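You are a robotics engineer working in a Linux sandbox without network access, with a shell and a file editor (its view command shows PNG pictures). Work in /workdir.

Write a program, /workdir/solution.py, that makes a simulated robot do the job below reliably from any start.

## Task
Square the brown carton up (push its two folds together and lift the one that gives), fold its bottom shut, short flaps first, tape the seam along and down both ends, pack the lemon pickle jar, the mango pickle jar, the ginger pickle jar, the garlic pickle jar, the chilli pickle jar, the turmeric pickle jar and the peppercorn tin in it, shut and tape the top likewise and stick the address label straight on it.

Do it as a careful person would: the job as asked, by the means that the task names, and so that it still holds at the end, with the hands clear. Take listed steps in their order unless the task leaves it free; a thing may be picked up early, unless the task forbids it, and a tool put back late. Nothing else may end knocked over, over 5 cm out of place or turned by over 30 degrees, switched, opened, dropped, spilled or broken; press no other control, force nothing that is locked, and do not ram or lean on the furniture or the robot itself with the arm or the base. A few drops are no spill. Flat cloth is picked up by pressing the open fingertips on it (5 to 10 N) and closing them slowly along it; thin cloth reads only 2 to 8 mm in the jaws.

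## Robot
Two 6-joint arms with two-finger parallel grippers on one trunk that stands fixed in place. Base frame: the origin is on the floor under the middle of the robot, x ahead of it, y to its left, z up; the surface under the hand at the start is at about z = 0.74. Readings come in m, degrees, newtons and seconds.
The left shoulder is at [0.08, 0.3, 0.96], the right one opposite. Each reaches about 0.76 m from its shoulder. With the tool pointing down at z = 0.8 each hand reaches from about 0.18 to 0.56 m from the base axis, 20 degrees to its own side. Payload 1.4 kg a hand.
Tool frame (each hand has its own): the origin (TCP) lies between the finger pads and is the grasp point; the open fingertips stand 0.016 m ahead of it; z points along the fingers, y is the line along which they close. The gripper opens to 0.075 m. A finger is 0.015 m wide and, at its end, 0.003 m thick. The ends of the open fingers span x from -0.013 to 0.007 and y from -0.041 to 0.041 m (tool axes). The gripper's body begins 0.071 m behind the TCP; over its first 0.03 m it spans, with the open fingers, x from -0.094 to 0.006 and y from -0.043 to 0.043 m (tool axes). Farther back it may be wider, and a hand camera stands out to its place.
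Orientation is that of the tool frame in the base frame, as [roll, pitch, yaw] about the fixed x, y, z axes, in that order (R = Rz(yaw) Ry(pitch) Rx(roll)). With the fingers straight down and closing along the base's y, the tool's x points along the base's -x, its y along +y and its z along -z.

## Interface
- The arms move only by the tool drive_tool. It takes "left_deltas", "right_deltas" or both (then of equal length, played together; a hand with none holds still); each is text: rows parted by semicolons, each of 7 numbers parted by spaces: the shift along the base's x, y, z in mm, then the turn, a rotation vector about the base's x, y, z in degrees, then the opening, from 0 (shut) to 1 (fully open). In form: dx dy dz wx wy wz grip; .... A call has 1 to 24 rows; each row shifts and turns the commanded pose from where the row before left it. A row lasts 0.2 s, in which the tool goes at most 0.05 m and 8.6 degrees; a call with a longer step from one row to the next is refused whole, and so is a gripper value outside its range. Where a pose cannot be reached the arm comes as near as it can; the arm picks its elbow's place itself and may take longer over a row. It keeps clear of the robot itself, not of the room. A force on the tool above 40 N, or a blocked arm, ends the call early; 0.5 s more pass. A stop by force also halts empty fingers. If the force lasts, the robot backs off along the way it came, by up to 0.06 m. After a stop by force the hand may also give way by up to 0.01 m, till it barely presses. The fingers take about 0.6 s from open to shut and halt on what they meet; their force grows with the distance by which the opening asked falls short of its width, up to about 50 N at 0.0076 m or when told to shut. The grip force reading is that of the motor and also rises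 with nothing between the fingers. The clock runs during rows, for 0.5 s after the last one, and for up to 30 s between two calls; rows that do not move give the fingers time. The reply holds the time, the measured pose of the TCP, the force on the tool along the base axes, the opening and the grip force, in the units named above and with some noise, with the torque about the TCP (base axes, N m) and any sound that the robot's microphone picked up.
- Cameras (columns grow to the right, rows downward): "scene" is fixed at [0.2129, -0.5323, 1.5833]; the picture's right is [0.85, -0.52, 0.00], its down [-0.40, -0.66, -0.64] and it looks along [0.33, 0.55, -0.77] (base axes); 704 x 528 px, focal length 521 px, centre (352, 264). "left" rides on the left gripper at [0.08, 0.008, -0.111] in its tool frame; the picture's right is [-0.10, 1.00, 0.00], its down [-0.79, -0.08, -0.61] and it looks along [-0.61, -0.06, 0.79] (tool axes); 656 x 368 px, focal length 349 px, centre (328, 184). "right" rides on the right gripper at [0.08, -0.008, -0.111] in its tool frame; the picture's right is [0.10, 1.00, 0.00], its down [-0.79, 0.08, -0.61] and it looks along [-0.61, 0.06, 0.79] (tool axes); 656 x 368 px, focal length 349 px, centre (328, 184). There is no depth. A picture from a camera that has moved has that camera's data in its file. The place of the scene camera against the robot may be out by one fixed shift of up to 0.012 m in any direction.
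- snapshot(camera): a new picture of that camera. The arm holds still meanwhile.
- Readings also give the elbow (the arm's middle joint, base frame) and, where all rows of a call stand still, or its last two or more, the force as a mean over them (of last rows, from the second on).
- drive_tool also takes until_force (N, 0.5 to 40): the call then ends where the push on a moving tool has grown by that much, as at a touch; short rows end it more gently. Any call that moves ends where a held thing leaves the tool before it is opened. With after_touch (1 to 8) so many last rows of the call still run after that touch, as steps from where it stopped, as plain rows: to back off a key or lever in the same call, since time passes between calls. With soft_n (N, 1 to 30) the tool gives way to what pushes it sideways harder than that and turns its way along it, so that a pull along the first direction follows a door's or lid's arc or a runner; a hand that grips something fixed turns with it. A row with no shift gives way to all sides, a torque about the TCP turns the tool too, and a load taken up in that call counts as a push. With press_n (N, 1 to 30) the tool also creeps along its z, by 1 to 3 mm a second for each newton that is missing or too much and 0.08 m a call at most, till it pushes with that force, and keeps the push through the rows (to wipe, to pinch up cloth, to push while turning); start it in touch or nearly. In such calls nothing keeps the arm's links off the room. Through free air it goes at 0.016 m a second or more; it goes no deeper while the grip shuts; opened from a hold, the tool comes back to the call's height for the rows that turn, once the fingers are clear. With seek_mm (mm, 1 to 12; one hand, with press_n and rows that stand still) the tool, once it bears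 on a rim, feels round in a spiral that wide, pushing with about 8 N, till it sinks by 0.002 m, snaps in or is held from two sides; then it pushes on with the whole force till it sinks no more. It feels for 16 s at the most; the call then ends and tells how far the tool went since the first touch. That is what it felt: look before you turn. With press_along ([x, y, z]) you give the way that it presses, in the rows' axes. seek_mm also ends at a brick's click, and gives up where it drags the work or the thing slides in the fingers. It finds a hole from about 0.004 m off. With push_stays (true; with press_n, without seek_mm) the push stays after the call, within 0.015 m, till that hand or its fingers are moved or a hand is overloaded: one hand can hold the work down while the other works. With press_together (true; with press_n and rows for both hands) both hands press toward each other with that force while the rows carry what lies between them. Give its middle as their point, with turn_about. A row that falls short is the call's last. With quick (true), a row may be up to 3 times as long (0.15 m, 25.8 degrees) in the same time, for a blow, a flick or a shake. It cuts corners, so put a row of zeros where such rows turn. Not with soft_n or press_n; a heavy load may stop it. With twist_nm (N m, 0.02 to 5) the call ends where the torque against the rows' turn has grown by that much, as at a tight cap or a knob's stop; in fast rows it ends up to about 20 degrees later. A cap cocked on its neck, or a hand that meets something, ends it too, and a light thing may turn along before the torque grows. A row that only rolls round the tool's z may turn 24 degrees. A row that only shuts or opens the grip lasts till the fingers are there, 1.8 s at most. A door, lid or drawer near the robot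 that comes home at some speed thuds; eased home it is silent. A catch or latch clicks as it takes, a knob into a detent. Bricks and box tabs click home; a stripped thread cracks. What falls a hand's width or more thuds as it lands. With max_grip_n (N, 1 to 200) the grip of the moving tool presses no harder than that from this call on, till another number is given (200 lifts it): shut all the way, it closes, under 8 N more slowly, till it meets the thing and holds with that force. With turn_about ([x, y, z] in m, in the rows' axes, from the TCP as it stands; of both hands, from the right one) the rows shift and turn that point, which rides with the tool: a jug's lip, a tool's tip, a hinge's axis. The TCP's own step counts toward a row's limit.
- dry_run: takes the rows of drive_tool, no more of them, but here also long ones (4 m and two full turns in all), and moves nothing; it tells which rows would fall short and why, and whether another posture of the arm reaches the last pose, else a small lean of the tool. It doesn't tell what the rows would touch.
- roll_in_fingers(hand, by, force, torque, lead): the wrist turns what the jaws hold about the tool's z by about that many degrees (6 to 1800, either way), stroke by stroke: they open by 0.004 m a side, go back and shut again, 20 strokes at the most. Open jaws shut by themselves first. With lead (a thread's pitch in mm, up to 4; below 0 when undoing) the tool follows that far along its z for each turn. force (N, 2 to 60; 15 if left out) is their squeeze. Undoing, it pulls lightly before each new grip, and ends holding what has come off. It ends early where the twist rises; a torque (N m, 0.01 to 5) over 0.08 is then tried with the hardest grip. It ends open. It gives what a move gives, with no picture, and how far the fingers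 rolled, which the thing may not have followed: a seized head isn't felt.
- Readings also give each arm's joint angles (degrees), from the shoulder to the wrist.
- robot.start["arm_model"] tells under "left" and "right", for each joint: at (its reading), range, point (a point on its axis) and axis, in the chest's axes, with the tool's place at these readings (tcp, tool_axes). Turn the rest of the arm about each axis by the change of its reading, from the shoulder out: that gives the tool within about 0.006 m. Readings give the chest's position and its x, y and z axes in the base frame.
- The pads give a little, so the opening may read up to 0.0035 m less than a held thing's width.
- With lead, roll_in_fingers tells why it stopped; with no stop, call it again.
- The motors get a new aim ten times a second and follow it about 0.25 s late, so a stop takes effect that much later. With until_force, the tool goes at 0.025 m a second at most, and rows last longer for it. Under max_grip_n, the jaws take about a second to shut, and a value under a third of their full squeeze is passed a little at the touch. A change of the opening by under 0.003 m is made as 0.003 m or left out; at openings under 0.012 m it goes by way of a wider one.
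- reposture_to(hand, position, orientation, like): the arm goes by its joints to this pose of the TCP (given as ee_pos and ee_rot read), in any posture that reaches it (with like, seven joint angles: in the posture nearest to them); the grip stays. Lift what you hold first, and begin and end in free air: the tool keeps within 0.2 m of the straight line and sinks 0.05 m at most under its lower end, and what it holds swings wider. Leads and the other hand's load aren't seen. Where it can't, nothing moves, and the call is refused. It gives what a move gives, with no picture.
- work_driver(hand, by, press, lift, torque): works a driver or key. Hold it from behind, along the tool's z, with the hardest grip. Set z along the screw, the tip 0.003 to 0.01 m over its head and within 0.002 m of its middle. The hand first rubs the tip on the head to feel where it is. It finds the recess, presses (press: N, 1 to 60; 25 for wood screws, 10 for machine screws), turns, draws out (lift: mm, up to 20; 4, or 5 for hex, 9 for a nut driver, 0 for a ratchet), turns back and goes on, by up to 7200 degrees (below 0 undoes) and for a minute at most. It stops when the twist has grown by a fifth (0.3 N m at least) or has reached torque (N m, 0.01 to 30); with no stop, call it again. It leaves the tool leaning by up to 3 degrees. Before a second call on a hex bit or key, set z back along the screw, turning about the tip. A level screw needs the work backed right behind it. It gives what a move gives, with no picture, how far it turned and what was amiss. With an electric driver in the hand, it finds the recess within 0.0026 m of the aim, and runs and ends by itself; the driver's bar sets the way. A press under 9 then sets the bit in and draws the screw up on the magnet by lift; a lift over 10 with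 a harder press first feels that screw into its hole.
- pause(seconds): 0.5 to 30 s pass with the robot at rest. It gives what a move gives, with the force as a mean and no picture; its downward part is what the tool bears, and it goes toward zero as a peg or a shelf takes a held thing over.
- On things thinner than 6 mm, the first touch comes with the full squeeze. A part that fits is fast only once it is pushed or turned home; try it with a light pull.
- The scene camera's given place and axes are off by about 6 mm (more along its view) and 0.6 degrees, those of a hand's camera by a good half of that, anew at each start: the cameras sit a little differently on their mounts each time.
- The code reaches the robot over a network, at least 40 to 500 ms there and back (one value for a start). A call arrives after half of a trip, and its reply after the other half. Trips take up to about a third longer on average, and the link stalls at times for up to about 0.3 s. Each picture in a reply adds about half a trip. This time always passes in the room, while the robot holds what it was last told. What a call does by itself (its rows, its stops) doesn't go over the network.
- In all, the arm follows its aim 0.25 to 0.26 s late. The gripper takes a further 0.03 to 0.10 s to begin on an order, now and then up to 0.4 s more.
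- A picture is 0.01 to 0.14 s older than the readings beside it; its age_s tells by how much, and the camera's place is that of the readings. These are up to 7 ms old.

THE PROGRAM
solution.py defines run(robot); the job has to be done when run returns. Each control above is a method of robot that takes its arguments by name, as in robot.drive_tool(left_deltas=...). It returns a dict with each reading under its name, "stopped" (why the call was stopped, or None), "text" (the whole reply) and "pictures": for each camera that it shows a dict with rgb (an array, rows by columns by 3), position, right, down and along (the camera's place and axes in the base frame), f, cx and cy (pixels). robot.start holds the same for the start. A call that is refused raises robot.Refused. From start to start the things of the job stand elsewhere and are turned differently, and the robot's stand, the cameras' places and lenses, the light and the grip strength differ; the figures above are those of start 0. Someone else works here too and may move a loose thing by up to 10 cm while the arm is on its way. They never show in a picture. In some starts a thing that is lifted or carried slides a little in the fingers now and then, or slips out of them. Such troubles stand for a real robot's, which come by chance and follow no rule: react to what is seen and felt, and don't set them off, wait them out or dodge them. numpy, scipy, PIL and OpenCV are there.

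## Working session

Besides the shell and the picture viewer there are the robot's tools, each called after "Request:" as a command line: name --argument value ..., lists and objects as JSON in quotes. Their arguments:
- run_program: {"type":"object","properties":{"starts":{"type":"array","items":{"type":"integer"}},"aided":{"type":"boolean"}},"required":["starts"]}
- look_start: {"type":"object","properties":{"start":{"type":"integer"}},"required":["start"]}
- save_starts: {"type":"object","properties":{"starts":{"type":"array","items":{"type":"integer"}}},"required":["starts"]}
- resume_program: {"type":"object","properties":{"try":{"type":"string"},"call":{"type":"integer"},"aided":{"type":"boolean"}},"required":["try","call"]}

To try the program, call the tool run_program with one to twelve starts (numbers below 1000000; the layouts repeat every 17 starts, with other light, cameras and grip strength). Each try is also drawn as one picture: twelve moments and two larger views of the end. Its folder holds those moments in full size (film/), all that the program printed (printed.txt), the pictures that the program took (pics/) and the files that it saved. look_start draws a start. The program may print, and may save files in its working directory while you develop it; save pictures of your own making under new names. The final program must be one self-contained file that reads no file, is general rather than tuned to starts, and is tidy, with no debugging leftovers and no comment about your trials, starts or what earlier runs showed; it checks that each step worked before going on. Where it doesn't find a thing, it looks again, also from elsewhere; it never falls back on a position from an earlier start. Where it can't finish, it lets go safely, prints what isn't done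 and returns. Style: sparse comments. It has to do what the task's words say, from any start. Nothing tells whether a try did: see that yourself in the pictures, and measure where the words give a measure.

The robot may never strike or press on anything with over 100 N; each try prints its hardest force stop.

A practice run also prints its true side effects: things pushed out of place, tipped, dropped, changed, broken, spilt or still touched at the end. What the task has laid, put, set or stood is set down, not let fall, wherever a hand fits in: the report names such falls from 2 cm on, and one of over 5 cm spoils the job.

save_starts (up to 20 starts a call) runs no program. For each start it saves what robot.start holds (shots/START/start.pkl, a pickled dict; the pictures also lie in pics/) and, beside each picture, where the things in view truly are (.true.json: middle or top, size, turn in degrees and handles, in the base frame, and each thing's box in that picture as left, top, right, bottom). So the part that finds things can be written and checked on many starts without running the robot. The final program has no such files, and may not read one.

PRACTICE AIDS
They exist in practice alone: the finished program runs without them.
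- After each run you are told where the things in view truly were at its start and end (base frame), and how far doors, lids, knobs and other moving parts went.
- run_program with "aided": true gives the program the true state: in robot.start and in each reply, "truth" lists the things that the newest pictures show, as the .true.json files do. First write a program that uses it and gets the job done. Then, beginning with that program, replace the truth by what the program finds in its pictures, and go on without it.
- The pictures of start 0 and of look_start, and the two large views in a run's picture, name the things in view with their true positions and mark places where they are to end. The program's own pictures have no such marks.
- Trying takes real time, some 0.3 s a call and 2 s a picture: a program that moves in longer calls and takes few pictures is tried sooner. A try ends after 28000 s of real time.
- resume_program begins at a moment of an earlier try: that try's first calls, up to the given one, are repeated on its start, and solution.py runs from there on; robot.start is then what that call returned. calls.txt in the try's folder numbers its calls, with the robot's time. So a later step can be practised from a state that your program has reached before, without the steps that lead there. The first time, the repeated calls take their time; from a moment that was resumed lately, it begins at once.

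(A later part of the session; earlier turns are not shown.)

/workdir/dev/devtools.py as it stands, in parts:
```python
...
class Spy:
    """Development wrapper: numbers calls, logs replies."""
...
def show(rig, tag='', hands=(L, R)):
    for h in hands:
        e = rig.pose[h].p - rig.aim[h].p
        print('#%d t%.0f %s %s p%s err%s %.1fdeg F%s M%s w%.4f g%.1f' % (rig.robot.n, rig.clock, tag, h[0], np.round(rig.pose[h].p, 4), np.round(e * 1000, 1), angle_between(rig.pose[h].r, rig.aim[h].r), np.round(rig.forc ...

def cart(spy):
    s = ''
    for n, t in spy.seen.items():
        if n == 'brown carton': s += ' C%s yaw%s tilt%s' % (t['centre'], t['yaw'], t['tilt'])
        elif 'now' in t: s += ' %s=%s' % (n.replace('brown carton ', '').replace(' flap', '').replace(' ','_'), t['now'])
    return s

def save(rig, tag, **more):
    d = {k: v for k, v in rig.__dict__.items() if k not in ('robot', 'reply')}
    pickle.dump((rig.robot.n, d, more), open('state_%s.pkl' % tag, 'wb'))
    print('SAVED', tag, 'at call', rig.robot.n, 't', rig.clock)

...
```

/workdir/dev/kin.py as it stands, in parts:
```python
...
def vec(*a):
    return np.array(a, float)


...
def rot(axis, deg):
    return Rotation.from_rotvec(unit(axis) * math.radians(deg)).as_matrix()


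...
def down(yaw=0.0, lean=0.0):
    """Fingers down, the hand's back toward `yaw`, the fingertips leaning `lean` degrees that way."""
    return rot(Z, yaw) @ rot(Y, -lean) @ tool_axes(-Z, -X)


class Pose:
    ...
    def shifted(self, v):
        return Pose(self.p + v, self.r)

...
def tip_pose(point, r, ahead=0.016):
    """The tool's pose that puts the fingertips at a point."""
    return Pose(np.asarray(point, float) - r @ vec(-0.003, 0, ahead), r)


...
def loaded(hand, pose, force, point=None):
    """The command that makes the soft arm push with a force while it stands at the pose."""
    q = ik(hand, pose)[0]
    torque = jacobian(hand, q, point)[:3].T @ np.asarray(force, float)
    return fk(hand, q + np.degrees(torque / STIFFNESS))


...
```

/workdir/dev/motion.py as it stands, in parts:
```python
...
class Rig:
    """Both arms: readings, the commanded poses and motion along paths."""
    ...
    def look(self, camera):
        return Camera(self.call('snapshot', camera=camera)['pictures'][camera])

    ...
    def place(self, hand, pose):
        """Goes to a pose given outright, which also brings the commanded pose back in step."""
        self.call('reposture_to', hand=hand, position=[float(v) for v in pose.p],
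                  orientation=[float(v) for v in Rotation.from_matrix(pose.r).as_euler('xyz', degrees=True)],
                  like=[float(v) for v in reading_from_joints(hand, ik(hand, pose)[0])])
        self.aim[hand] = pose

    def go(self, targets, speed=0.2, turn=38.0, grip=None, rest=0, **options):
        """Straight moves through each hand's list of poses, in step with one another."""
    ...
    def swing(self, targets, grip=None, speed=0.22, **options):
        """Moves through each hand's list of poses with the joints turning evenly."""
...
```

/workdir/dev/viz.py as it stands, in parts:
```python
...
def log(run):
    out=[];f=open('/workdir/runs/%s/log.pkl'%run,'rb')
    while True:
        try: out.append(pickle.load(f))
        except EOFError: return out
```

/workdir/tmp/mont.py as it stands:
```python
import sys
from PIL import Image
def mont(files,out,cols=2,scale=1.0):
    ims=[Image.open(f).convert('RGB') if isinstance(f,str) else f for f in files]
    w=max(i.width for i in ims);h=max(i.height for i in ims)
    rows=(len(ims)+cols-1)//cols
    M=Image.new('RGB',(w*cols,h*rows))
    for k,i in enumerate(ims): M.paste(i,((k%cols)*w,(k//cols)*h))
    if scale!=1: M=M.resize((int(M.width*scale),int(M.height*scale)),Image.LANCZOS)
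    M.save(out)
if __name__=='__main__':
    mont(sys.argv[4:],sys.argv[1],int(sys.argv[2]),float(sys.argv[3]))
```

```bash
cd /workdir; cat dev/motion.py dev/devtools.py dev/viz.py; cat solution.py
```

```text
from kin import *
import re


class Trouble(Exception):
    pass


class Camera:
    def __init__(self, shot, pose=None):
        self.rgb = shot['rgb']
        self.f, self.cx, self.cy = shot['f'], shot['cx'], shot['cy']
        axes = np.column_stack([shot['right'], shot['down'], shot['along']])
        self.pose = pose or Pose(shot['position'], Rotation.from_matrix(axes).as_matrix())

    def project(self, pts):
        c = (np.asarray(pts, float) - self.pose.p) @ self.pose.r
        z = np.maximum(c[..., 2], 1e-4)
        return np.stack([self.cx + self.f * c[..., 0] / z, self.cy + self.f * c[..., 1] / z], -1) - 0.5

    def rays(self, uv):
        uv = np.asarray(uv, float) + 0.5
        d = np.stack([(uv[..., 0] - self.cx) / self.f, (uv[..., 1] - self.cy) / self.f, np.ones(uv.shape[:-1])], -1)
        return d @ self.pose.r.T

    def on_plane(self, uv, z):
        d = self.rays(uv)
        return self.pose.p + d * ((z - self.pose.p[2]) / d[..., 2])[..., None]


class Rig:
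    """Both arms: readings, the commanded poses and motion along paths."""

    def __init__(self, robot):
        self.robot = robot
        self.pose, self.q, self.force, self.moment, self.width, self.squeeze = {}, {}, {}, {}, {}, {}
        self.read(robot.start)
        self.aim = dict(self.pose)
        self.grip = {h: min(1.0, self.width[h] / 0.0745) for h in (L, R)}

    def read(self, reply):
        self.reply = reply
        if 'clock' not in reply:
            return
        self.clock = reply['clock']
        for h in (L, R):
            self.pose[h] = Pose(reply[h + '_ee_pos'], Rotation.from_euler('xyz', reply[h + '_ee_rot'], degrees=True).as_matrix())
            self.q[h] = joints_from_reading(h, reply[h + '_joint angles'])
            self.force[h] = np.array(reply.get(h + '_mean force', reply[h + '_wrist_force']), float)
            self.moment[h] = np.array(reply[h + '_moment'], float)
            self.width[h] = reply[h + '_width']
            self.squeeze[h] = reply[h + '_gripper_force']

    def call(self, name, **args):
        reply = getattr(self.robot, name)(**args)
        self.read(reply)
        return reply

    def look(self, camera):
        return Camera(self.call('snapshot', camera=camera)['pictures'][camera])

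    def play(self, paths, **options):
        """Plays lists of (pose, grip), one entry a row; returns why it stopped, or None."""
        n = max(len(p) for p in paths.values())
        paths = {h: list(p) + [p[-1]] * (n - len(p)) for h, p in paths.items()}
        for h, path in paths.items():
            for pose, _ in path:
                q, margin = ik(h, pose)
                if margin < 0:
                    raise Trouble('the %s hand cannot reach %s %s' % (h, pose, np.round(q)))
        for i in range(0, n, 24):
            args, part = {}, {h: [(self.aim[h], self.grip[h])] + path[i:i + 24] for h, path in paths.items()}
            for h, path in part.items():
                rows = []
                for (at, _), (pose, grip) in zip(path, path[1:]):
                    step = np.r_[(pose.p - at.p) * 1000, np.degrees(rlog(pose.r @ at.r.T))]
                    rows.append(' '.join('%.3f' % v for v in step) + ' %.4f' % grip)
                args[h + '_deltas'] = ';'.join(rows)
            reply = self.call('drive_tool', **args, **options)
            row = re.search(r'row (\d+)', reply['stopped'] or '')
            for h, path in part.items():
                self.aim[h], self.grip[h] = path[-1]
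                if row:
                    k = min(int(row.group(1)), len(path) - 1)
                    a, b = path[k - 1][0], path[k][0]
                    d = b.p - a.p
                    t = (self.pose[h].p - a.p) @ d / (d @ d) if d @ d > 1e-8 else 1.0
                    self.aim[h] = Pose(a.p + t * d, a.toward(b, min(1.0, max(0.0, t))).r)
                    self.grip[h] = path[k][1]
                if np.linalg.norm(self.aim[h].p - self.pose[h].p) > 0.012 and reply['stopped']:
                    self.aim[h] = self.pose[h]
            if reply['stopped']:
                return reply['stopped']
        return None

    def place(self, hand, pose):
        """Goes to a pose given outright, which also brings the commanded pose back in step."""
        self.call('reposture_to', hand=hand, position=[float(v) for v in pose.p],
                  orientation=[float(v) for v in Rotation.from_matrix(pose.r).as_euler('xyz', degrees=True)],
                  like=[float(v) for v in reading_from_joints(hand, ik(hand, pose)[0])])
        self.aim[hand] = pose

    def go(self, targets, speed=0.2, turn=38.0, grip=None, rest=0, **options):
        """Straight moves through each hand's list of poses, in step with one another."""
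        targets = {h: [t] if isinstance(t, Pose) else list(t) for h, t in targets.items()}
        legs = max(len(t) for t in targets.values())
        paths = {h: [] for h in targets}
        grips = {h: (grip or {}).get(h, self.grip[h]) for h in targets}
        at = {h: self.aim[h] for h in targets}
        for k in range(legs):
            to = {h: t[min(k, len(t) - 1)] for h, t in targets.items()}
            n = max(1, max(math.ceil(max(np.linalg.norm(to[h].p - at[h].p) / speed, angle_between(to[h].r, at[h].r) / turn) / 0.2 - 1e-6) for h in to))
            for h in to:
                paths[h] += [(at[h].toward(to[h], (i + 1) / n), grips[h]) for i in range(n)]
            at = to
        for h in paths:
            paths[h] += [paths[h][-1]] * rest
        return self.play(paths, **options)

    def swing(self, targets, grip=None, speed=0.22, **options):
        """Moves through each hand's list of poses with the joints turning evenly."""
        paths = {}
        for h, poses in targets.items():
            g = (grip or {}).get(h, self.grip[h])
            q, paths[h] = ik(h, self.aim[h])[0], []
            for pose in [poses] if isinstance(poses, Pose) else poses:
                to = ik(h, pose)[0]
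                fine = [fk(h, q + (to - q) * t) for t in np.linspace(0, 1, 25)]
                worst = max(max(np.linalg.norm(a.p - b.p) / speed, angle_between(a.r, b.r) / 41.0) for a, b in zip(fine, fine[1:]))
                n = max(1, math.ceil(worst * 24 / 0.2), math.ceil(np.abs(to - q).max() / 12))
                paths[h] += [(fk(h, q + (to - q) * (i + 1) / n), g) for i in range(n)]
                q = to
        return self.play(paths, **options)

    def jaws(self, grips, **options):
        return self.play({h: [(self.aim[h], g)] for h, g in grips.items()}, **options)
import pickle, os, time, sys
import numpy as np
from kin import *
np.set_printoptions(precision=4, suppress=True, linewidth=170)

class Spy:
    """Development wrapper: numbers calls, logs replies."""
    def __init__(self, robot, n=0):
        self._r = robot; self.n = n; self.start = robot.start; self.Refused = robot.Refused; self.truth = {}
        self.log = open('log.pkl', 'ab'); self.hook = None
        self._t(robot.start)
    def _t(self, r):
        self.seen = {t['name']: t for t in r.get('truth', [])}
        self.truth.update(self.seen)
    def __getattr__(self, name):
        def f(**a):
            try:
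                r = getattr(self._r, name)(**a)
            except self.Refused as e:
                print('REFUSED', name, e); raise
            self.n += 1
            self._t(r)
            rr = {k: v for k, v in r.items() if k != 'pictures'}
            rr['cams'] = {c: {k: v for k, v in p.items() if k != 'rgb'} for c, p in r.get('pictures', {}).items()}
            pickle.dump((self.n, name, a, rr), self.log); self.log.flush()
            extra = {k: v for k, v in r.items() if not any(k.endswith(s) for s in ('_ee_pos','_ee_rot','_wrist_force','_moment','_width','_gripper_force','_joint angles','_elbow','mean force',"z of")) and k not in ('text','truth','pictures','clock','chest position','chest axes','taken','stopped')}
            extra = {k: v for k, v in extra.items() if not k.startswith('stopped')}
            st = r.get('stopped')
            if st and 'as much as was asked' in st: st = None
            if st or extra: print('  [%d %s] %s %s' % (self.n, name, (st or '')[:150], str(extra)[:250] if extra else ''))
            return r
        return f

def show(rig, tag='', hands=(L, R)):
    for h in hands:
        e = rig.pose[h].p - rig.aim[h].p
        print('#%d t%.0f %s %s p%s err%s %.1fdeg F%s M%s w%.4f g%.1f' % (rig.robot.n, rig.clock, tag, h[0], np.round(rig.pose[h].p, 4), np.round(e * 1000, 1), angle_between(rig.pose[h].r, rig.aim[h].r), np.round(rig.force[h],1), np.round(rig.moment[h],2), rig.width[h], rig.squeeze[h]))

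def cart(spy):
    s = ''
    for n, t in spy.seen.items():
        if n == 'brown carton': s += ' C%s yaw%s tilt%s' % (t['centre'], t['yaw'], t['tilt'])
        elif 'now' in t: s += ' %s=%s' % (n.replace('brown carton ', '').replace(' flap', '').replace(' ','_'), t['now'])
    return s

def save(rig, tag, **more):
    d = {k: v for k, v in rig.__dict__.items() if k not in ('robot', 'reply')}
    pickle.dump((rig.robot.n, d, more), open('state_%s.pkl' % tag, 'wb'))
    print('SAVED', tag, 'at call', rig.robot.n, 't', rig.clock)

def load(cls, robot, run, tag):
    n, d, more = pickle.load(open('/workdir/runs/%s/state_%s.pkl' % (run, tag), 'rb'))
    rig = cls.__new__(cls); rig.__dict__.update(d); rig.robot = Spy(robot, n); rig.reply = robot.start
    return rig, more
import json,sys,pickle
sys.path.insert(0,'/workdir/tmp')
from motion import *
from PIL import Image,ImageDraw
from mont import mont
np.set_printoptions(precision=4,suppress=True,linewidth=170)
def cam(path):
    path=path.replace('.png','')
    j=json.load(open(path+'.json'));j['rgb']=np.array(Image.open(path+'.png').convert('RGB'))
    return Camera(j)
def ortho(c,x0,x1,y0,y1,z,res=0.0005,grid=0.02,gamma=0.7):
    xs=np.arange(x1,x0,-res);ys=np.arange(y1,y0,-res)
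    P=np.stack([xs[:,None]+0*ys,ys+0*xs[:,None],np.full((len(xs),len(ys)),z)],-1)
    uv=c.project(P).astype(np.float32)
    im=cv2.remap(c.rgb,uv[...,0],uv[...,1],cv2.INTER_CUBIC)
    im=Image.fromarray((255*(im/255.)**gamma).astype(np.uint8));d=ImageDraw.Draw(im,'RGBA')
    if grid:
        for x in np.arange(np.ceil(x0/grid)*grid,x1,grid): d.line([(0,(x1-x)/res),(im.width,(x1-x)/res)],fill=(0,255,255,70));d.text((0,(x1-x)/res),'%.2f'%x,fill=(0,0,255,255))
        for y in np.arange(np.ceil(y0/grid)*grid,y1,grid): d.line([((y1-y)/res,0),((y1-y)/res,im.height)],fill=(0,255,255,70));d.text(((y1-y)/res,0),'%.2f'%y,fill=(0,0,255,255))
    return im
def log(run):
    out=[];f=open('/workdir/runs/%s/log.pkl'%run,'rb')
    while True:
        try: out.append(pickle.load(f))
        except EOFError: return out
import sys; sys.path.insert(0,'/workdir/dev')
from motion import *
from devtools import *
def run(robot):
    g=Rig(Spy(robot,8))
    r=rot(Z,-15)@tool_axes((math.cos(math.radians(38)),0,-math.sin(math.radians(38))),(0,1,0))
    sgn=-np.sign(r[2,1]); tip=vec(-0.003,sgn*0.039,0.016)
    at=lambda p: Pose(vec(*p)-r@tip,r)
    pr=tip_pose((0.50,-0.085,0.77),down(-20,20))
    g.swing({R:pr.shifted((0,0,0.1))},grip={R:0.6})
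    g.swing({L:[at((0.29,0.1,0.9)),at((0.29,0.015,0.80))]},grip={L:1})
    g.go({L:at((0.29,0.015,0.76)),R:pr},speed=0.1)
    for h in (L,R):
        g.go({h:g.aim[h].shifted((0,0,-0.04))},until_force=4); show(g,'touch',[h])
    g.go({R:loaded(R,g.aim[R],(0,0,-12))},rest=2); show(g)
    g.look(L)
    save(g,'touch',tip=tip)
    p0=g.pose[L]
    for dx,dz in ((0.012,0.0),(0.022,0.003),(0.024,0.008),(0.028,0.012),(0.034,0.014),(0.045,0.014),(0.06,0.012),(0.075,0.008)):
        g.go({L:loaded(L,p0.shifted((dx,0,dz)),(3,0,0))},speed=0.03,rest=2); show(g,'dx%.3f'%dx,[L])
        g.look(L); print(cart(g.robot))
    save(g,'in',tip=tip)
```

View /workdir/start0/pics/000_scene.png

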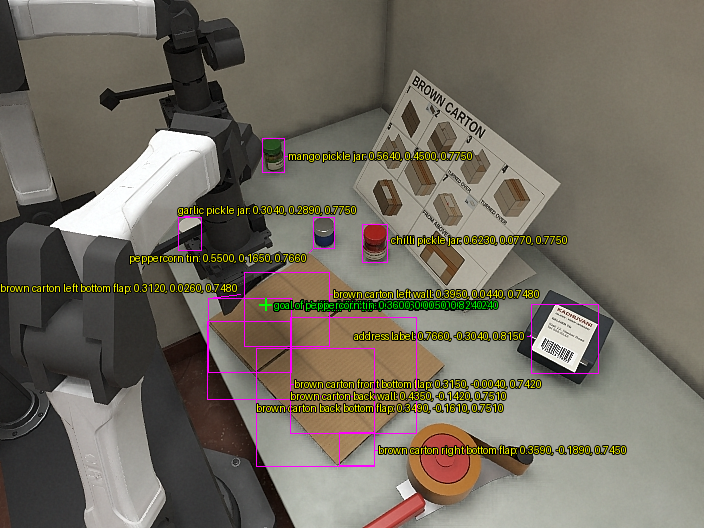

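```bash
cd /workdir; python - <<'E'
import sys; sys.path.insert(0,'dev')
from viz import *
for n,name,a,r in log('011_start6')[:6]:
    print(n,name,{k:(v if len(str(v))<60 else str(v)[:60]) for k,v in a.items()}); print('   ',r['text'][:900].replace('\n',' | '))
E
cat > solution.py <<'E'
import sys; sys.path.insert(0,'/workdir/dev')
from motion import *
from devtools import *
def run(robot):
    g=Rig(Spy(robot))
    rr=rot(X,25)@down(); tipr=vec(-0.003,-0.0375,0.016)
    atr=lambda p: Pose(vec(*p)-rr@tipr,rr)
    x=0.362
    g.place(L,g.pose[L]); g.place(R,g.pose[R])
    g.swing({L:tip_pose((x,0.155,0.86),down()),R:atr((x,-0.255,0.86))},grip={L:0,R:1})
    g.go({L:tip_pose((x,0.155,0.76),down()),R:atr((x,-0.255,0.76))},speed=0.1)
    for h in (L,R):
        g.go({h:g.aim[h].shifted((0,0,-0.04))},until_force=4); show(g,'touch',[h])
    p={L:g.pose[L].shifted((0,-0.012,0.000)),R:g.pose[R].shifted((0,0.019,0.001))}
    def sq(F,dz,dy=0,tag=''):
        g.go({L:loaded(L,p[L],(0,-F,0)),R:loaded(R,p[R].shifted((0,dy,dz)),(0,F,0))},speed=0.06,rest=2)
        show(g,'F%d dz%.3f'%(F,dz)); g.look('scene'); print(cart(g.robot))
    sq(8,0); g.look(L); g.look(R)
    save(g,'touch',p=p)
    sq(12,0.03); g.look(R)
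    sq(20,0.03); sq(26,0.03); sq(32,0.03); g.look(R); g.look(L)
    sq(8,0.03)
E
```

```text
9 drive_tool {'right_deltas': '4.962 -0.179 2.786 -0.801 -2.076 7.357 0.6000;5.082 -0.917 2'}
    clock: 18.5 | left_ee_pos: [0.4266, 0.0671, 0.9794] | left_ee_rot: [-172.2, 53.1, 104.3] | left_wrist_force: [-1.4, 1.1, -0.1] | left_moment: [0.07, 0.08, 0.07] | left_width: 0.075 | left_gripper_force: 0.0 | left_joint angles: [19.1, 17.2, 0.0, 94.1, 40.2, 42.5, -47.8] | left_elbow: [0.153, 0.2681, 1.212] | right_ee_pos: [0.493, -0.0848, 0.8931] | right_ee_rot: [178.8, 19.4, 158.9] | right_wrist_force: [1.1, 1.0, 1.7] | right_moment: [0.04, 0.09, -0.01] | right_width: 0.045 | right_gripper_force: 0.0 | right_joint angles: [27.4, 43.6, 0.0, 63.5, 58.8, 103.6, 46.6] | right_elbow: [0.2391, -0.2069, 1.1508] | right joints allow a turn about the tool's z of: [70.0, -170.0] | chest position: [0.0001, -0.0, 0.96] | chest axes: [[1.0, 0.0, 0.0], [0.0, 1.0, 0.0], [0.0, 0.0, 1.0]]
10 drive_tool {'left_deltas': '-13.922 -6.890 -14.971 6.451 -4.320 -0.855 1.0000;-13.510 -3'}
    clock: 22.1 | left_ee_pos: [0.3045, 0.0151, 0.8426] | left_ee_rot: [129.2, -0.3, 73.8] | left_wrist_force: [0.1, 4.4, 2.8] | left_moment: [0.1, 0.08, -0.07] | left_width: 0.075 | left_gripper_force: 0.0 | left_joint angles: [69.7, 20.7, 0.0, 135.4, -12.1, 128.7, -49.7] | left_elbow: [0.0992, 0.1939, 1.2071] | right_ee_pos: [0.4929, -0.084, 0.893] | right_ee_rot: [178.8, 19.4, 159.0] | right_wrist_force: [-2.4, -0.6, 0.4] | right_moment: [0.05, -0.01, -0.02] | right_width: 0.045 | right_gripper_force: 0.0 | right_joint angles: [27.5, 43.6, 0.0, 63.5, 58.8, 103.6, 46.6] | right_elbow: [0.2391, -0.2069, 1.1508] | left joints allow a turn about the tool's z of: [40.0, -60.0] | chest position: [0.0001, -0.0, 0.96] | chest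 axes: [[1.0, 0.0, 0.0], [0.0, 1.0, 0.0], [0.0, 0.0, 1.0]]
11 drive_tool {'left_deltas': '0.000 -0.000 -8.000 -0.000 0.000 0.000 1.0000;0.000 -0.000 -', 'right_deltas': '0.000 0.000 -20.000 0.000 0.000 0.000 0.6000;0.000 0.000 -20'}
    clock: 23.9 | left_ee_pos: [0.3048, 0.0092, 0.8043] | left_ee_rot: [128.8, 0.2, 73.8] | left_wrist_force: [0.8, 1.6, 3.5] | left_moment: [0.08, 0.04, -0.08] | left_width: 0.075 | left_gripper_force: 0.1 | left_joint angles: [69.9, 29.6, 0.0, 135.5, -21.5, 128.8, -49.5] | left_elbow: [0.1119, 0.1589, 1.1891] | right_ee_pos: [0.4971, -0.082, 0.7978] | right_ee_rot: [178.1, 20.0, 158.7] | right_wrist_force: [-3.2, -1.4, 1.8] | right_moment: [0.02, 0.03, -0.03] | right_width: 0.045 | right_gripper_force: 0.0 | right_joint angles: [27.4, 49.3, 0.0, 75.8, 40.0, 103.6, 46.6] | right_elbow: [0.2549, -0.199, 1.1319] | left joints allow a turn about the tool's z of: [10.0, -60.0] | right joints allow a turn about the tool's z of: [70.0, -170.0] | chest position: [0.0001, -0.0, 0.96] | chest axes: [[1.0, 0.0, 0.0], [0.0, 1.0, 0.0], [0.0, 0.0, 1.0]]
12 drive_tool {'left_deltas': '0.000 0.000 -40.000 0.000 0.000 0.000 1.0000', 'until_force': 4}
    clock: 25.2 | left_ee_pos: [0.3046, 0.0098, 0.791] | left_ee_rot: [128.9, 0.0, 73.8] | left_wrist_force: [0.5, 0.2, 1.1] | left_moment: [0.04, 0.03, -0.07] | left_width: 0.075 | left_gripper_force: 0.1 | left_joint angles: [70.0, 32.6, 0.0, 135.5, -24.3, 128.8, -49.4] | left_elbow: [0.116, 0.148, 1.182] | left hand out of reach, approached as far as the arm can: row 1 (row 1: the arm would meet the robot's body; short by 0.026 m and 0.0 degrees) | right_ee_pos: [0.4967, -0.0816, 0.7979] | right_ee_rot: [178.1, 20.0, 158.8] | right_wrist_force: [-0.5, -1.1, 1.8] | right_moment: [0.05, 0.04, -0.01] | right_width: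 0.045 | right_gripper_force: 0.0 | right_joint angles: [27.5, 49.3, 0.0, 75.8, 40.0, 103.6, 46.6] | right_elbow: [0.2549, -0.1981, 1.132] | left joints allow a turn about the tool's z of: [0.0, -60.0] | chest position: [0.0001, -0.0, 0.96] | chest axes: [[1.0, 0.0, 0.0], [0.0, 1.0, 0.0], [0.0, 0.0, 1.0]]
13 drive_tool {'right_deltas': '0.000 0.000 -40.000 0.000 0.000 0.000 0.6000', 'until_force': 4}
    clock: 27.5 | left_ee_pos: [0.3049, 0.0099, 0.7911] | left_ee_rot: [128.9, 0.0, 73.8] | left_wrist_force: [-0.6, -0.1, 0.0] | left_moment: [-0.02, -0.05, -0.01] | left_width: 0.075 | left_gripper_force: 0.0 | left_joint angles: [69.9, 32.6, 0.0, 135.5, -24.3, 128.8, -49.5] | left_elbow: [0.116, 0.148, 1.182] | right_ee_pos: [0.4975, -0.0809, 0.7735] | right_ee_rot: [178.1, 20.1, 158.8] | right_wrist_force: [0.3, -0.1, 0.6] | right_moment: [0.01, 0.02, 0.03] | right_width: 0.045 | right_gripper_force: 0.1 | right_joint angles: [27.6, 51.7, 0.0, 77.2, 36.2, 103.7, 46.7] | right_elbow: [0.2611, -0.1949, 1.1239] | right joints allow a turn about the tool's z of: [70.0, -170.0] | chest position: [0.0001, -0.0, 0.96] | chest axes: [[1.0, 0.0, 0.0], [0.0, 1.0, 0.0], [0.0, 0.0, 1.0]] | stopped in row 1 (right hand): the force on the tool changed by as much as was asked; the commanded pose now lies on the row's line, as far along as th
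14 drive_tool {'right_deltas': '-14.843 -6.639 -20.280 -1.349 3.331 0.068 0.6000;-14.843 -6.'}
    clock: 29.1 | left_ee_pos: [0.3049, 0.0099, 0.7911] | left_ee_rot: [128.9, 0.0, 73.8] | left_wrist_force: [0.1, 0.0, 0.2] | left_mean force: [0.11, 0.04, 0.14] | left_moment: [-0.04, -0.01, -0.01] | left_width: 0.075 | left_gripper_force: 0.0 | left_joint angles: [69.9, 32.6, 0.0, 135.5, -24.3, 128.8, -49.5] | left_elbow: [0.116, 0.148, 1.182] | right_ee_pos: [0.496, -0.0801, 0.7709] | right_ee_rot: [178.2, 19.7, 158.9] | right_wrist_force: [-1.0, -1.0, 10.7] | right_mean force: [-1.49, -0.98, 9.37] | right_moment: [-0.14, 0.14, 0.04] | right_width: 0.045 | right_gripper_force: 0.1 | right_joint angles: [27.7, 52.1, 0.0, 77.2, 36.1, 103.5, 46.7] | right_elbow: [0.262, -0.194, 1.122] | right joints allow a turn about the tool's z of: [70.0, -170.0] | chest position: [0.0, -0.0, 0.96] | chest axes: [[1.0, 0.0, 0.0001], [0.0, 1.0, 0.0], [-0.0001, 0.0, 1.0]]
```

Request:
run_program --starts '[6]' --aided true

```text
start 6: the program ran to its end; ended at 27 s after 23 calls; force stops 0; side effects: none; picture: runs/012_start6/film.png
truly, at the start (base frame, m): brown carton middle [0.435, 0.03, 0.742], turned -90.0 degrees; lemon pickle jar middle [0.26, 0.24, 0.775], turned -124.0 degrees; brown carton inside top [0.393, 0.03, 0.823], turned -90.0 degrees; mango pickle jar middle [0.376, 0.186, 0.775], turned -51.0 degrees; ginger pickle jar middle [0.609, 0.344, 0.775], turned -44.0 degrees; garlic pickle jar middle [0.402, 0.403, 0.775], turned 85.0 degrees; chilli pickle jar middle [0.565, 0.22, 0.775], turned 149.0 degrees; turmeric pickle jar middle [0.604, 0.131, 0.775], turned -24.0 degrees; peppercorn tin middle [0.643, 0.263, 0.766], turned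 78.0 degrees; address label middle [0.65, -0.31, 0.815], turned -90.0 degrees; brown carton back bottom flap middle [0.346, -0.13, 0.751], turned to 0.0 degrees (shut 90.0, open 0.0); brown carton front bottom flap middle [0.346, 0.03, 0.742], turned to 0.0 degrees (shut 90.0, open 0.0); brown carton left bottom flap middle [0.35, 0.06, 0.748], turned to 0.0 degrees (shut 90.0, open 0.0); brown carton right bottom flap middle [0.35, -0.16, 0.745], turned to -0.0 degrees (shut 90.0, open 0.0); brown carton back wall middle [0.435, -0.13, 0.751], turned to 178.0 degrees (shut 90.0, open 0.0); brown carton left wall middle [0.435, 0.06, 0.748], turned to 2.0 degrees (shut 90.0, open 0.0)
truly, at the end (base frame, m): brown carton middle [0.443, 0.039, 0.742], turned -94.0 degrees; brown carton inside top [0.401, 0.041, 0.823], turned -94.0 degrees; mango pickle jar middle [0.376, 0.187, 0.775], turned -51.0 degrees; ginger pickle jar middle [0.609, 0.344, 0.775], turned -44.0 degrees; chilli pickle jar middle [0.565, 0.22, 0.775], turned 149.0 degrees; turmeric pickle jar middle [0.604, 0.131, 0.775], turned -24.0 degrees; peppercorn tin middle [0.643, 0.263, 0.766], turned 78.0 degrees; address label middle [0.65, -0.31, 0.815], turned -90.0 degrees; brown carton left bottom flap middle [0.36, 0.074, 0.748], turned to 0.0 degrees (shut 90.0, open 0.0); brown carton front bottom flap middle [0.354, 0.044, 0.742], turned to 0.0 degrees (shut 90.0, open 0.0); brown carton left wall middle [0.445, 0.069, 0.748], turned to 2.0 degrees (shut 90.0, open 0.0); brown carton right bottom flap middle [0.346, -0.146, 0.745], turned to -0.0 degrees (shut 90.0, open 0.0); brown carton back bottom flap middle [0.344, -0.115, 0.751], turned to 0.0 degrees (shut 90.0, open 0.0); brown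 carton right wall middle [0.431, -0.151, 0.745], turned to 2.0 degrees (shut 90.0, open 0.0); brown carton back wall middle [0.433, -0.121, 0.751], turned to 178.0 degrees (shut 90.0, open 0.0); brown carton left top flap middle [0.53, 0.063, 0.748], turned to 0.0 degrees (shut 90.0, open 0.0)
truly, parts that move: brown carton back bottom flap turns from 90 (shut) to 0 (open) degrees: 0 at the start, 0 to 0 on the way, 0 at the end; brown carton front bottom flap turns from 90 (shut) to 0 (open) degrees: 0 at the start, 0 to 0 on the way, 0 at the end; brown carton left bottom flap turns from 90 (shut) to 0 (open) degrees: 0 at the start, 0 to 0 on the way, 0 at the end; brown carton right bottom flap turns from 90 (shut) to 0 (open) degrees: -0 at the start, -0 to -0 on the way, -0 at the end; brown carton back wall turns from 90 (shut) to 0 (open) degrees: 178 at the start, 178 to 178 on the way, 178 at the end; brown carton left wall turns from 90 (shut) to 0 (open) degrees: 2 at the start, 2 to 2 on the way, 2 at the end; brown carton right wall turns from 90 (shut) to 0 (open) degrees: 2 at the start, 2 to 2 on the way, 2 at the end; brown carton left top flap turns from 90 (shut) to 0 (open) degrees: 0 at the start, 0 to 0 on the way, 0 at the end
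.02  0.02  0.  ] w0.0750 g0.1
#7 t11 F8 dz0.000 l p[0.3687 0.1037 0.784 ] err[3.4 0.8 1.9] 0.9deg F[-3.6  2.1  0.5] M[ 0.04  0.   -0.03] w0.0000 g44.8
#7 t11 F8 dz0.000 r p[ 0.3642 -0.1916  0.7826] err[ 1.9 -8.2 -3.9] 1.7deg F[-0.3 -1.  -0.2] M[-0.09  0.01  0.03] w0.0750 g0.0
 C[0.443, 0.039, 0.742] yaw-94.0 tilt0 left_bottom=0.0 right_bottom=-0.0 front_bottom=0.0 left_wall=2.0 back_bottom=0.0 back_wall=178.0
SAVED touch at call 10 t 11.4
#11 t15 F12 dz0.030 l p[0.3692 0.0857 0.7877] err[4.  0.6 0.1] 0.8deg F[-0.4  0.8  0. ] M[ 0.06  0.   -0.05] w0.0000 g44.8
#11 t15 F12 dz0.030 r p[ 0.364  -0.1753  0.8154] err[ 3.8 -5.4 -7.3] 1.5deg F[ 1.1 -0.3 -2. ] M[-0.04 -0.08  0.04] w0.0750 g0.0
 C[0.443, 0.039, 0.742] yaw-94.0 tilt0 left_bottom=0.0 front_bottom=0.0 right_bottom=-0.0 left_wall=2.0 back_bottom=0.0 right_wall=2.0 back_wall=178.0
#14 t17 F20 dz0.030 l p[0.3654 0.0524 0.7984] err[ 2.2  2.  -3. ] 0.4deg F[-1.   1.  -0.5] M[0.04 0.01 0.  ] w0.0000 g45.5
#14 t17 F20 dz0.030 r p[ 0.3579 -0.15    0.8301] err[ 2.7 -5.6 -6.7] 1.6deg F[ 0.2 -0.8 -1.6] M[-0.06 -0.04  0.03] w0.0750 g0.0
 C[0.443, 0.039, 0.742] yaw-94.0 tilt0 left_bottom=0.0 front_bottom=0.0 left_wall=2.0 right_bottom=-0.0 back_bottom=0.0 right_wall=2.0 back_wall=178.0 left_top=0.0
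#16 t20 F26 dz0.030 l p[0.3629 0.0266 0.8097] err[ 3.   1.1 -4.3] 0.5deg F[-0.9  1.  -0. ] M[ 0.05  0.04 -0.02] w0.0000 g44.9
#16 t20 F26 dz0.030 r p[ 0.3535 -0.1318  0.8418] err[ 3.  -5.1 -6.9] 1.6deg F[-0.4 -0.7 -1.4] M[-0.07 -0.01 -0.03] w0.0750 g0.0
 C[0.443, 0.039, 0.742] yaw-94.0 tilt0 front_bottom=0.0 left_bottom=0.0 back_bottom=0.0 right_bottom=-0.0 left_wall=2.0 back_wall=178.0 right_wall=2.0 left_top=0.0
#18 t22 F32 dz0.030 l p[0.3576 0.0043 0.8211] err[ 2.5  2.3 -7.2] 0.8deg F[-0.4  0.9 -1.1] M[ 0.05 -0.01 -0.03] w0.0000 g45.1
#18 t22 F32 dz0.030 r p[ 0.349  -0.1154  0.8543] err[ 3.7 -5.2 -7.3] 1.7deg F[ 0.9 -0.7 -1.8] M[-0.07 -0.05  0.05] w0.0750 g0.0
 C[0.443, 0.039, 0.742] yaw-94.0 tilt0 front_bottom=0.0 left_bottom=0.0 back_bottom=0.0 right_bottom=-0.0 left_wall=2.0 back_wall=178.0 right_wall=2.0 front_top=0.0
#22 t26 F8 dz0.030 l p[0.3732 0.0948 0.7865] err[ 7.9 -8.1  4.4] 2.4deg F[ 0.2 -0.9  1.1] M[-0.01  0.    0.02] w0.0000 g45.0
#22 t26 F8 dz0.030 r p[ 0.3667 -0.1827  0.8152] err[ 4.6  0.7 -1.2] 0.5deg F[ 2.6  0.4 -1. ] M[ 0.03  0.06 -0.03] w0.0750 g0.1
 C[0.443, 0.039, 0.742] yaw-94.0 tilt0 left_bottom=0.0 front_bottom=0.0 left_wall=2.0 right_bottom=-0.0 back_bottom=0.0 right_wall=2.0 back_wall=178.0
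```

```bash
cd /workdir; head -8 runs/012_start6/printed.txt; ls runs/012_start6/pics | tr '\n' ' '; python tmp/mont.py tmp/m.png 2 1 runs/012_start6/pics/00[1-3]*.png
```

```text
#5 t7 touch l p[0.3635 0.1515 0.7739] err[ 4.5 -3.5  0. ] 1.3deg F[-2.9  1.2 -0.3] M[-0.01 -0.01  0.  ] w0.0000 g44.7
#6 t9 touch r p[ 0.3649 -0.2304  0.7747] err[ 5.9 -2.6  0. ] 1.3deg F[0.6 0.1 0.5] M[-0.02  0.02  0.  ] w0.0750 g0.1
#7 t11 F8 dz0.000 l p[0.3687 0.1037 0.784 ] err[3.4 0.8 1.9] 0.9deg F[-3.6  2.1  0.5] M[ 0.04  0.   -0.03] w0.0000 g44.8
#7 t11 F8 dz0.000 r p[ 0.3642 -0.1916  0.7826] err[ 1.9 -8.2 -3.9] 1.7deg F[-0.3 -1.  -0.2] M[-0.09  0.01  0.03] w0.0750 g0.0
 C[0.443, 0.039, 0.742] yaw-94.0 tilt0 left_bottom=0.0 right_bottom=-0.0 front_bottom=0.0 left_wall=2.0 back_bottom=0.0 back_wall=178.0
SAVED touch at call 10 t 11.4
#11 t15 F12 dz0.030 l p[0.3692 0.0857 0.7877] err[4.  0.6 0.1] 0.8deg F[-0.4  0.8  0. ] M[ 0.06  0.   -0.05] w0.0000 g44.8
#11 t15 F12 dz0.030 r p[ 0.364  -0.1753  0.8154] err[ 3.8 -5.4 -7.3] 1.5deg F[ 1.1 -0.3 -2. ] M[-0.04 -0.08  0.04] w0.0750 g0.0
000_left.json 000_left.png 000_right.json 000_right.png 000_scene.json 000_scene.png 010_scene.json 010_scene.png 011_left.json 011_left.png 012_right.json 012_right.png 014_scene.json 014_scene.png 015_right.json 015_right.png 017_scene.json 017_scene.png 019_scene.json 019_scene.png 021_scene.json 021_scene.png 022_right.json 022_right.png 023_left.json 023_left.png 025_scene.json 025_scene.png Traceback (most recent call last):
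  File "/workdir/tmp/mont.py", line 12, in <module>
    mont(sys.argv[4:],sys.argv[1],int(sys.argv[2]),float(sys.argv[3]))
    ~~~~^^^^^^^^^^^^^^^^^^^^^^^^^^^^^^^^^^^^^^^^^^^^^^^^^^^^^^^^^^^^^^
  File "/workdir/tmp/mont.py", line 4, in mont
    ims=[Image.open(f).convert('RGB') if isinstance(f,str) else f for f in files]
         ~~~~~~~~~~^^^
    fp = builtins.open(filename, "rb")
FileNotFoundError: [Errno 2] No such file or directory: 'runs/012_start6/pics/00[1-3]*.png'
```

View /workdir/tmp/m.png

```text
The path /workdir/tmp/m.png does not exist. Please provide a valid path.
```

```bash
cd /workdir; python tmp/mont.py tmp/m.png 2 0.9 runs/012_start6/pics/01[0-2]*.png runs/012_start6/pics/021*.png
```

```text
(no output)
```

View /workdir/tmp/m.png

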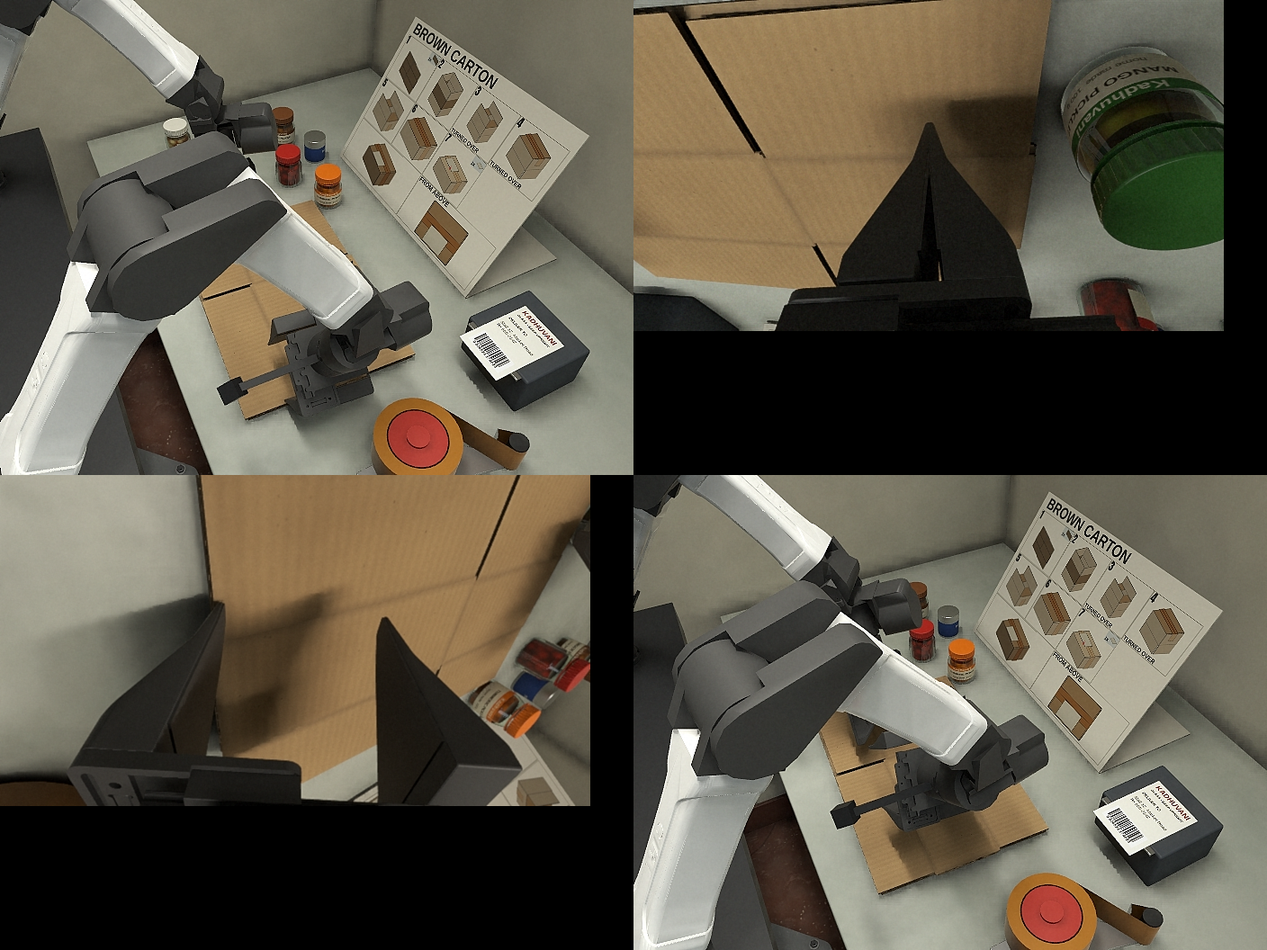

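```bash
cd /workdir; cat > solution.py <<'E'
import sys; sys.path.insert(0,'/workdir/dev')
from motion import *
from devtools import *
def run(robot):
    g=Rig(Spy(robot))
    rr=rot(X,25)@down(); tipr=vec(-0.003,-0.0375,0.016)
    atr=lambda p: Pose(vec(*p)-rr@tipr,rr)
    x=0.360
    g.place(L,g.pose[L]); g.place(R,g.pose[R])
    g.swing({L:tip_pose((x,0.152,0.86),down()),R:atr((x,-0.26,0.86))},grip={L:0,R:1})
    g.go({L:tip_pose((x,0.152,0.735),down()),R:atr((x,-0.26,0.735))},speed=0.1,rest=2); show(g,'touch')
    p={L:g.pose[L],R:g.pose[R]}
    p[L].p[1]=0.143; p[R].p[1]=atr((x,-0.236,0.74)).p[1]
    def sq(F,dz,dy=0,tag=''):
        g.go({L:loaded(L,p[L],(0,-F,-2)),R:loaded(R,p[R].shifted((0,dy,dz)),(0,F,0))},speed=0.06,rest=2)
        show(g,'F%d dz%.3f'%(F,dz)); g.look(L); print(cart(g.robot)[:100])
    sq(2,0)
    sq(8,0); g.look(R)
    save(g,'touch',p=p)
    sq(12,0.03); g.look(R)
    sq(20,0.03); sq(26,0.03); sq(32,0.03); g.look(R); g.look('scene')
    sq(8,0.03)
E
```

```text
(no output)
```

Request:
run_program --starts '[6]' --aided true

```text
start 6: the program ran to its end; ended at 25 s after 22 calls; force stops 0; side effects: pc carton back bottom is still touched; pc carton right bottom is still touched; pc carton left bottom is still touched; picture: runs/013_start6/film.png
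truly, at the start (base frame, m): brown carton middle [0.435, 0.03, 0.742], turned -90.0 degrees; lemon pickle jar middle [0.26, 0.24, 0.775], turned -124.0 degrees; brown carton inside top [0.393, 0.03, 0.823], turned -90.0 degrees; mango pickle jar middle [0.376, 0.186, 0.775], turned -51.0 degrees; ginger pickle jar middle [0.609, 0.344, 0.775], turned -44.0 degrees; garlic pickle jar middle [0.402, 0.403, 0.775], turned 85.0 degrees; chilli pickle jar middle [0.565, 0.22, 0.775], turned 149.0 degrees; turmeric pickle jar middle [0.604, 0.131, 0.775], turned -24.0 degrees; peppercorn tin middle [0.643, 0.263, 0.766], turned 78.0 degrees; address label middle [0.65, -0.31, 0.815], turned -90.0 degrees; brown carton back bottom flap middle [0.346, -0.13, 0.751], turned to 0.0 degrees (shut 90.0, open 0.0); brown carton front bottom flap middle [0.346, 0.03, 0.742], turned to 0.0 degrees (shut 90.0, open 0.0); brown carton left bottom flap middle [0.35, 0.06, 0.748], turned to 0.0 degrees (shut 90.0, open 0.0); brown carton right bottom flap middle [0.35, -0.16, 0.745], turned to -0.0 degrees (shut 90.0, open 0.0); brown carton back wall middle [0.435, -0.13, 0.751], turned to 178.0 degrees (shut 90.0, open 0.0); brown carton left wall middle [0.435, 0.06, 0.748], turned to 2.0 degrees (shut 90.0, open 0.0)
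truly, at the end (base frame, m): mango pickle jar middle [0.377, 0.189, 0.775], turned -51.0 degrees; ginger pickle jar middle [0.609, 0.344, 0.775], turned -44.0 degrees; garlic pickle jar middle [0.402, 0.403, 0.775], turned 85.0 degrees; chilli pickle jar middle [0.565, 0.22, 0.775], turned 149.0 degrees; turmeric pickle jar middle [0.604, 0.131, 0.775], turned -24.0 degrees; peppercorn tin middle [0.643, 0.263, 0.766], turned 78.0 degrees; address label middle [0.65, -0.31, 0.815], turned -90.0 degrees; brown carton right bottom flap middle [0.341, -0.157, 0.76], turned to 1.4 degrees (shut 90.0, open 0.0); brown carton left bottom flap middle [0.345, 0.063, 0.762], turned to 0.7 degrees (shut 90.0, open 0.0); brown carton back bottom flap middle [0.338, -0.126, 0.778], turned to -0.8 degrees (shut 90.0, open 0.0); brown carton right wall middle [0.426, -0.159, 0.758], turned to 10.3 degrees (shut 90.0, open 0.0); brown carton left wall middle [0.43, 0.062, 0.761], turned to 10.3 degrees (shut 90.0, open 0.0); brown carton back wall middle [0.426, -0.127, 0.776], turned to 169.7 degrees (shut 90.0, open 0.0); brown carton front bottom flap middle [0.34, 0.032, 0.744], turned to -0.0 degrees (shut 90.0, open 0.0); brown carton right top flap middle [0.51, -0.161, 0.756], turned to 0.1 degrees (shut 90.0, open 0.0); brown carton left top flap middle [0.515, 0.06, 0.76], turned to -0.4 degrees (shut 90.0, open 0.0)
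truly, parts that move: brown carton back bottom flap turns from 90 (shut) to 0 (open) degrees: 0 at the start, -0.8 to 0 on the way, -0.8 at the end; brown carton front bottom flap turns from 90 (shut) to 0 (open) degrees: 0 at the start, 0 to 0 on the way, -0 at the end; brown carton left bottom flap turns from 90 (shut) to 0 (open) degrees: 0 at the start, -1 to 0.7 on the way, 0.7 at the end; brown carton right bottom flap turns from 90 (shut) to 0 (open) degrees: -0 at the start, -0 to 1.4 on the way, 1.4 at the end; brown carton back wall turns from 90 (shut) to 0 (open) degrees: 178 at the start, 167.1 to 178 on the way, 169.7 at the end; brown carton left wall turns from 90 (shut) to 0 (open) degrees: 2 at the start, 2 to 12.9 on the way, 10.3 at the end; brown carton right wall turns from 90 (shut) to 0 (open) degrees: 2 at the start, 2 to 12.9 on the way, 10.3 at the end; brown carton right top flap turns from 90 (shut) to 0 (open) degrees: 0 at the start, 0 to 0.1 on the way, 0.1 at the end
.7592] err[-2.7  5.4  0.7] 1.0deg F[-3.1  3.1  0.7] M[-0.09  0.    0.  ] w0.0000 g44.7
#5 t8 F2 dz0.000 r p[ 0.3613 -0.2059  0.7752] err[ 1.4 -4.2 -0.2] 0.8deg F[-0.2 -2.   0.3] M[0.01 0.03 0.05] w0.0750 g0.0
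 C[0.436, 0.031, 0.742] yaw-90.0 tilt0 right_bottom=-0.0 left_bottom=0.0 back_bottom=0.0 right_wall=
#7 t10 F8 dz0.000 l p[0.3588 0.1389 0.7604] err[-4.7 30.6 -4.4] 6.6deg F[-0.6  7.2 -0.1] M[-0.04  0.    0.03] w0.0000 g45.2
#7 t10 F8 dz0.000 r p[ 0.3617 -0.2043  0.7751] err[  3.8 -23.3  -8.7] 5.8deg F[-0.1 -6.9  0.2] M[-0.11 -0.06  0.08] w0.0750 g0.2
 C[0.436, 0.031, 0.742] yaw-90.0 tilt0 right_bottom=-0.0 left_bottom=-0.0 back_bottom=0.0 right_wall
SAVED touch at call 9 t 10.4
#10 t13 F12 dz0.030 l p[0.3581 0.1377 0.7609] err[-5.7 47.3 -9.3] 10.4deg F[-1.  10.   0.2] M[ 0.09 -0.09  0.04] w0.0000 g44.6
#10 t13 F12 dz0.030 r p[ 0.3534 -0.2025  0.8002] err[ -2.5 -34.8 -19.8] 9.0deg F[-1.2 -9.4 -1.7] M[-0.24 -0.07  0.1 ] w0.0750 g0.3
 right_bottom=0.0 left_bottom=-0.1 back_bottom=0.0 right_wall=2.0 left_wall=2.0 front_bottom=0.0 bac
#13 t16 F20 dz0.030 l p[0.355  0.1362 0.762 ] err[ -7.4  80.8 -21.7] 18.1deg F[-2.1 17.3 -0.2] M[ 0.16 -0.1   0.03] w0.0000 g44.6
#13 t16 F20 dz0.030 r p[ 0.3535 -0.1998  0.8017] err[  2.5 -57.3 -32.5] 15.6deg F[  0.9 -15.9  -0.8] M[-0.48 -0.1   0.12] w0.0750 g0.1
 right_bottom=0.1 left_bottom=-0.4 back_bottom=-0.0 right_wall=2.0 left_wall=2.0 front_bottom=0.0 ba
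#15 t18 F26 dz0.030 l p[0.3505 0.1356 0.7632] err[ -9.1 105.3 -33. ] 24.1deg F[-2.  22.8 -0.8] M[ 0.29 -0.09  0.07] w0.0000 g44.3
#15 t18 F26 dz0.030 r p[ 0.351  -0.1972  0.8033] err[  4.5 -72.2 -42.9] 20.6deg F[  1.  -20.8  -0.9] M[-0.67 -0.1   0.2 ] w0.0750 g0.2
 right_bottom=0.2 left_bottom=-0.9 back_bottom=-0.2 right_wall=2.0 left_wall=2.0 front_bottom=0.0 ba
#17 t20 F32 dz0.030 l p[0.3481 0.1345 0.7648] err[ -7.2 128.  -45.6] 29.8deg F[-0.1 26.8 -1.4] M[ 0.33 -0.12  0.02] w0.0000 g44.3
#17 t20 F32 dz0.030 r p[ 0.3491 -0.195   0.8039] err[  7.8 -86.3 -55.2] 25.5deg F[  1.4 -25.6  -0.5] M[-0.79 -0.18  0.24] w0.0750 g0.4
 right_bottom=0.4 left_bottom=-1.0 back_bottom=-0.3 right_wall=2.1 left_wall=2.1 front_bottom=0.0 ba
#21 t25 F8 dz0.030 l p[0.3537 0.1395 0.7619] err[-9.8 31.2 -2.9] 7.4deg F[0.1 5.5 1.2] M[0.12 0.09 0.06] w0.0000 g44.8
#21 t25 F8 dz0.030 r p[ 0.3538 -0.2019  0.8023] err[ -4.  -20.9 -11.4] 5.9deg F[ 1.7 -5.7 -0.8] M[-0.18 -0.02  0.07] w0.0750 g0.3
 right_bottom=1.4 left_bottom=0.7 back_bottom=-0.8 right_wall=10.3 left_wall=10.3 back_wall=169.7 fr
```

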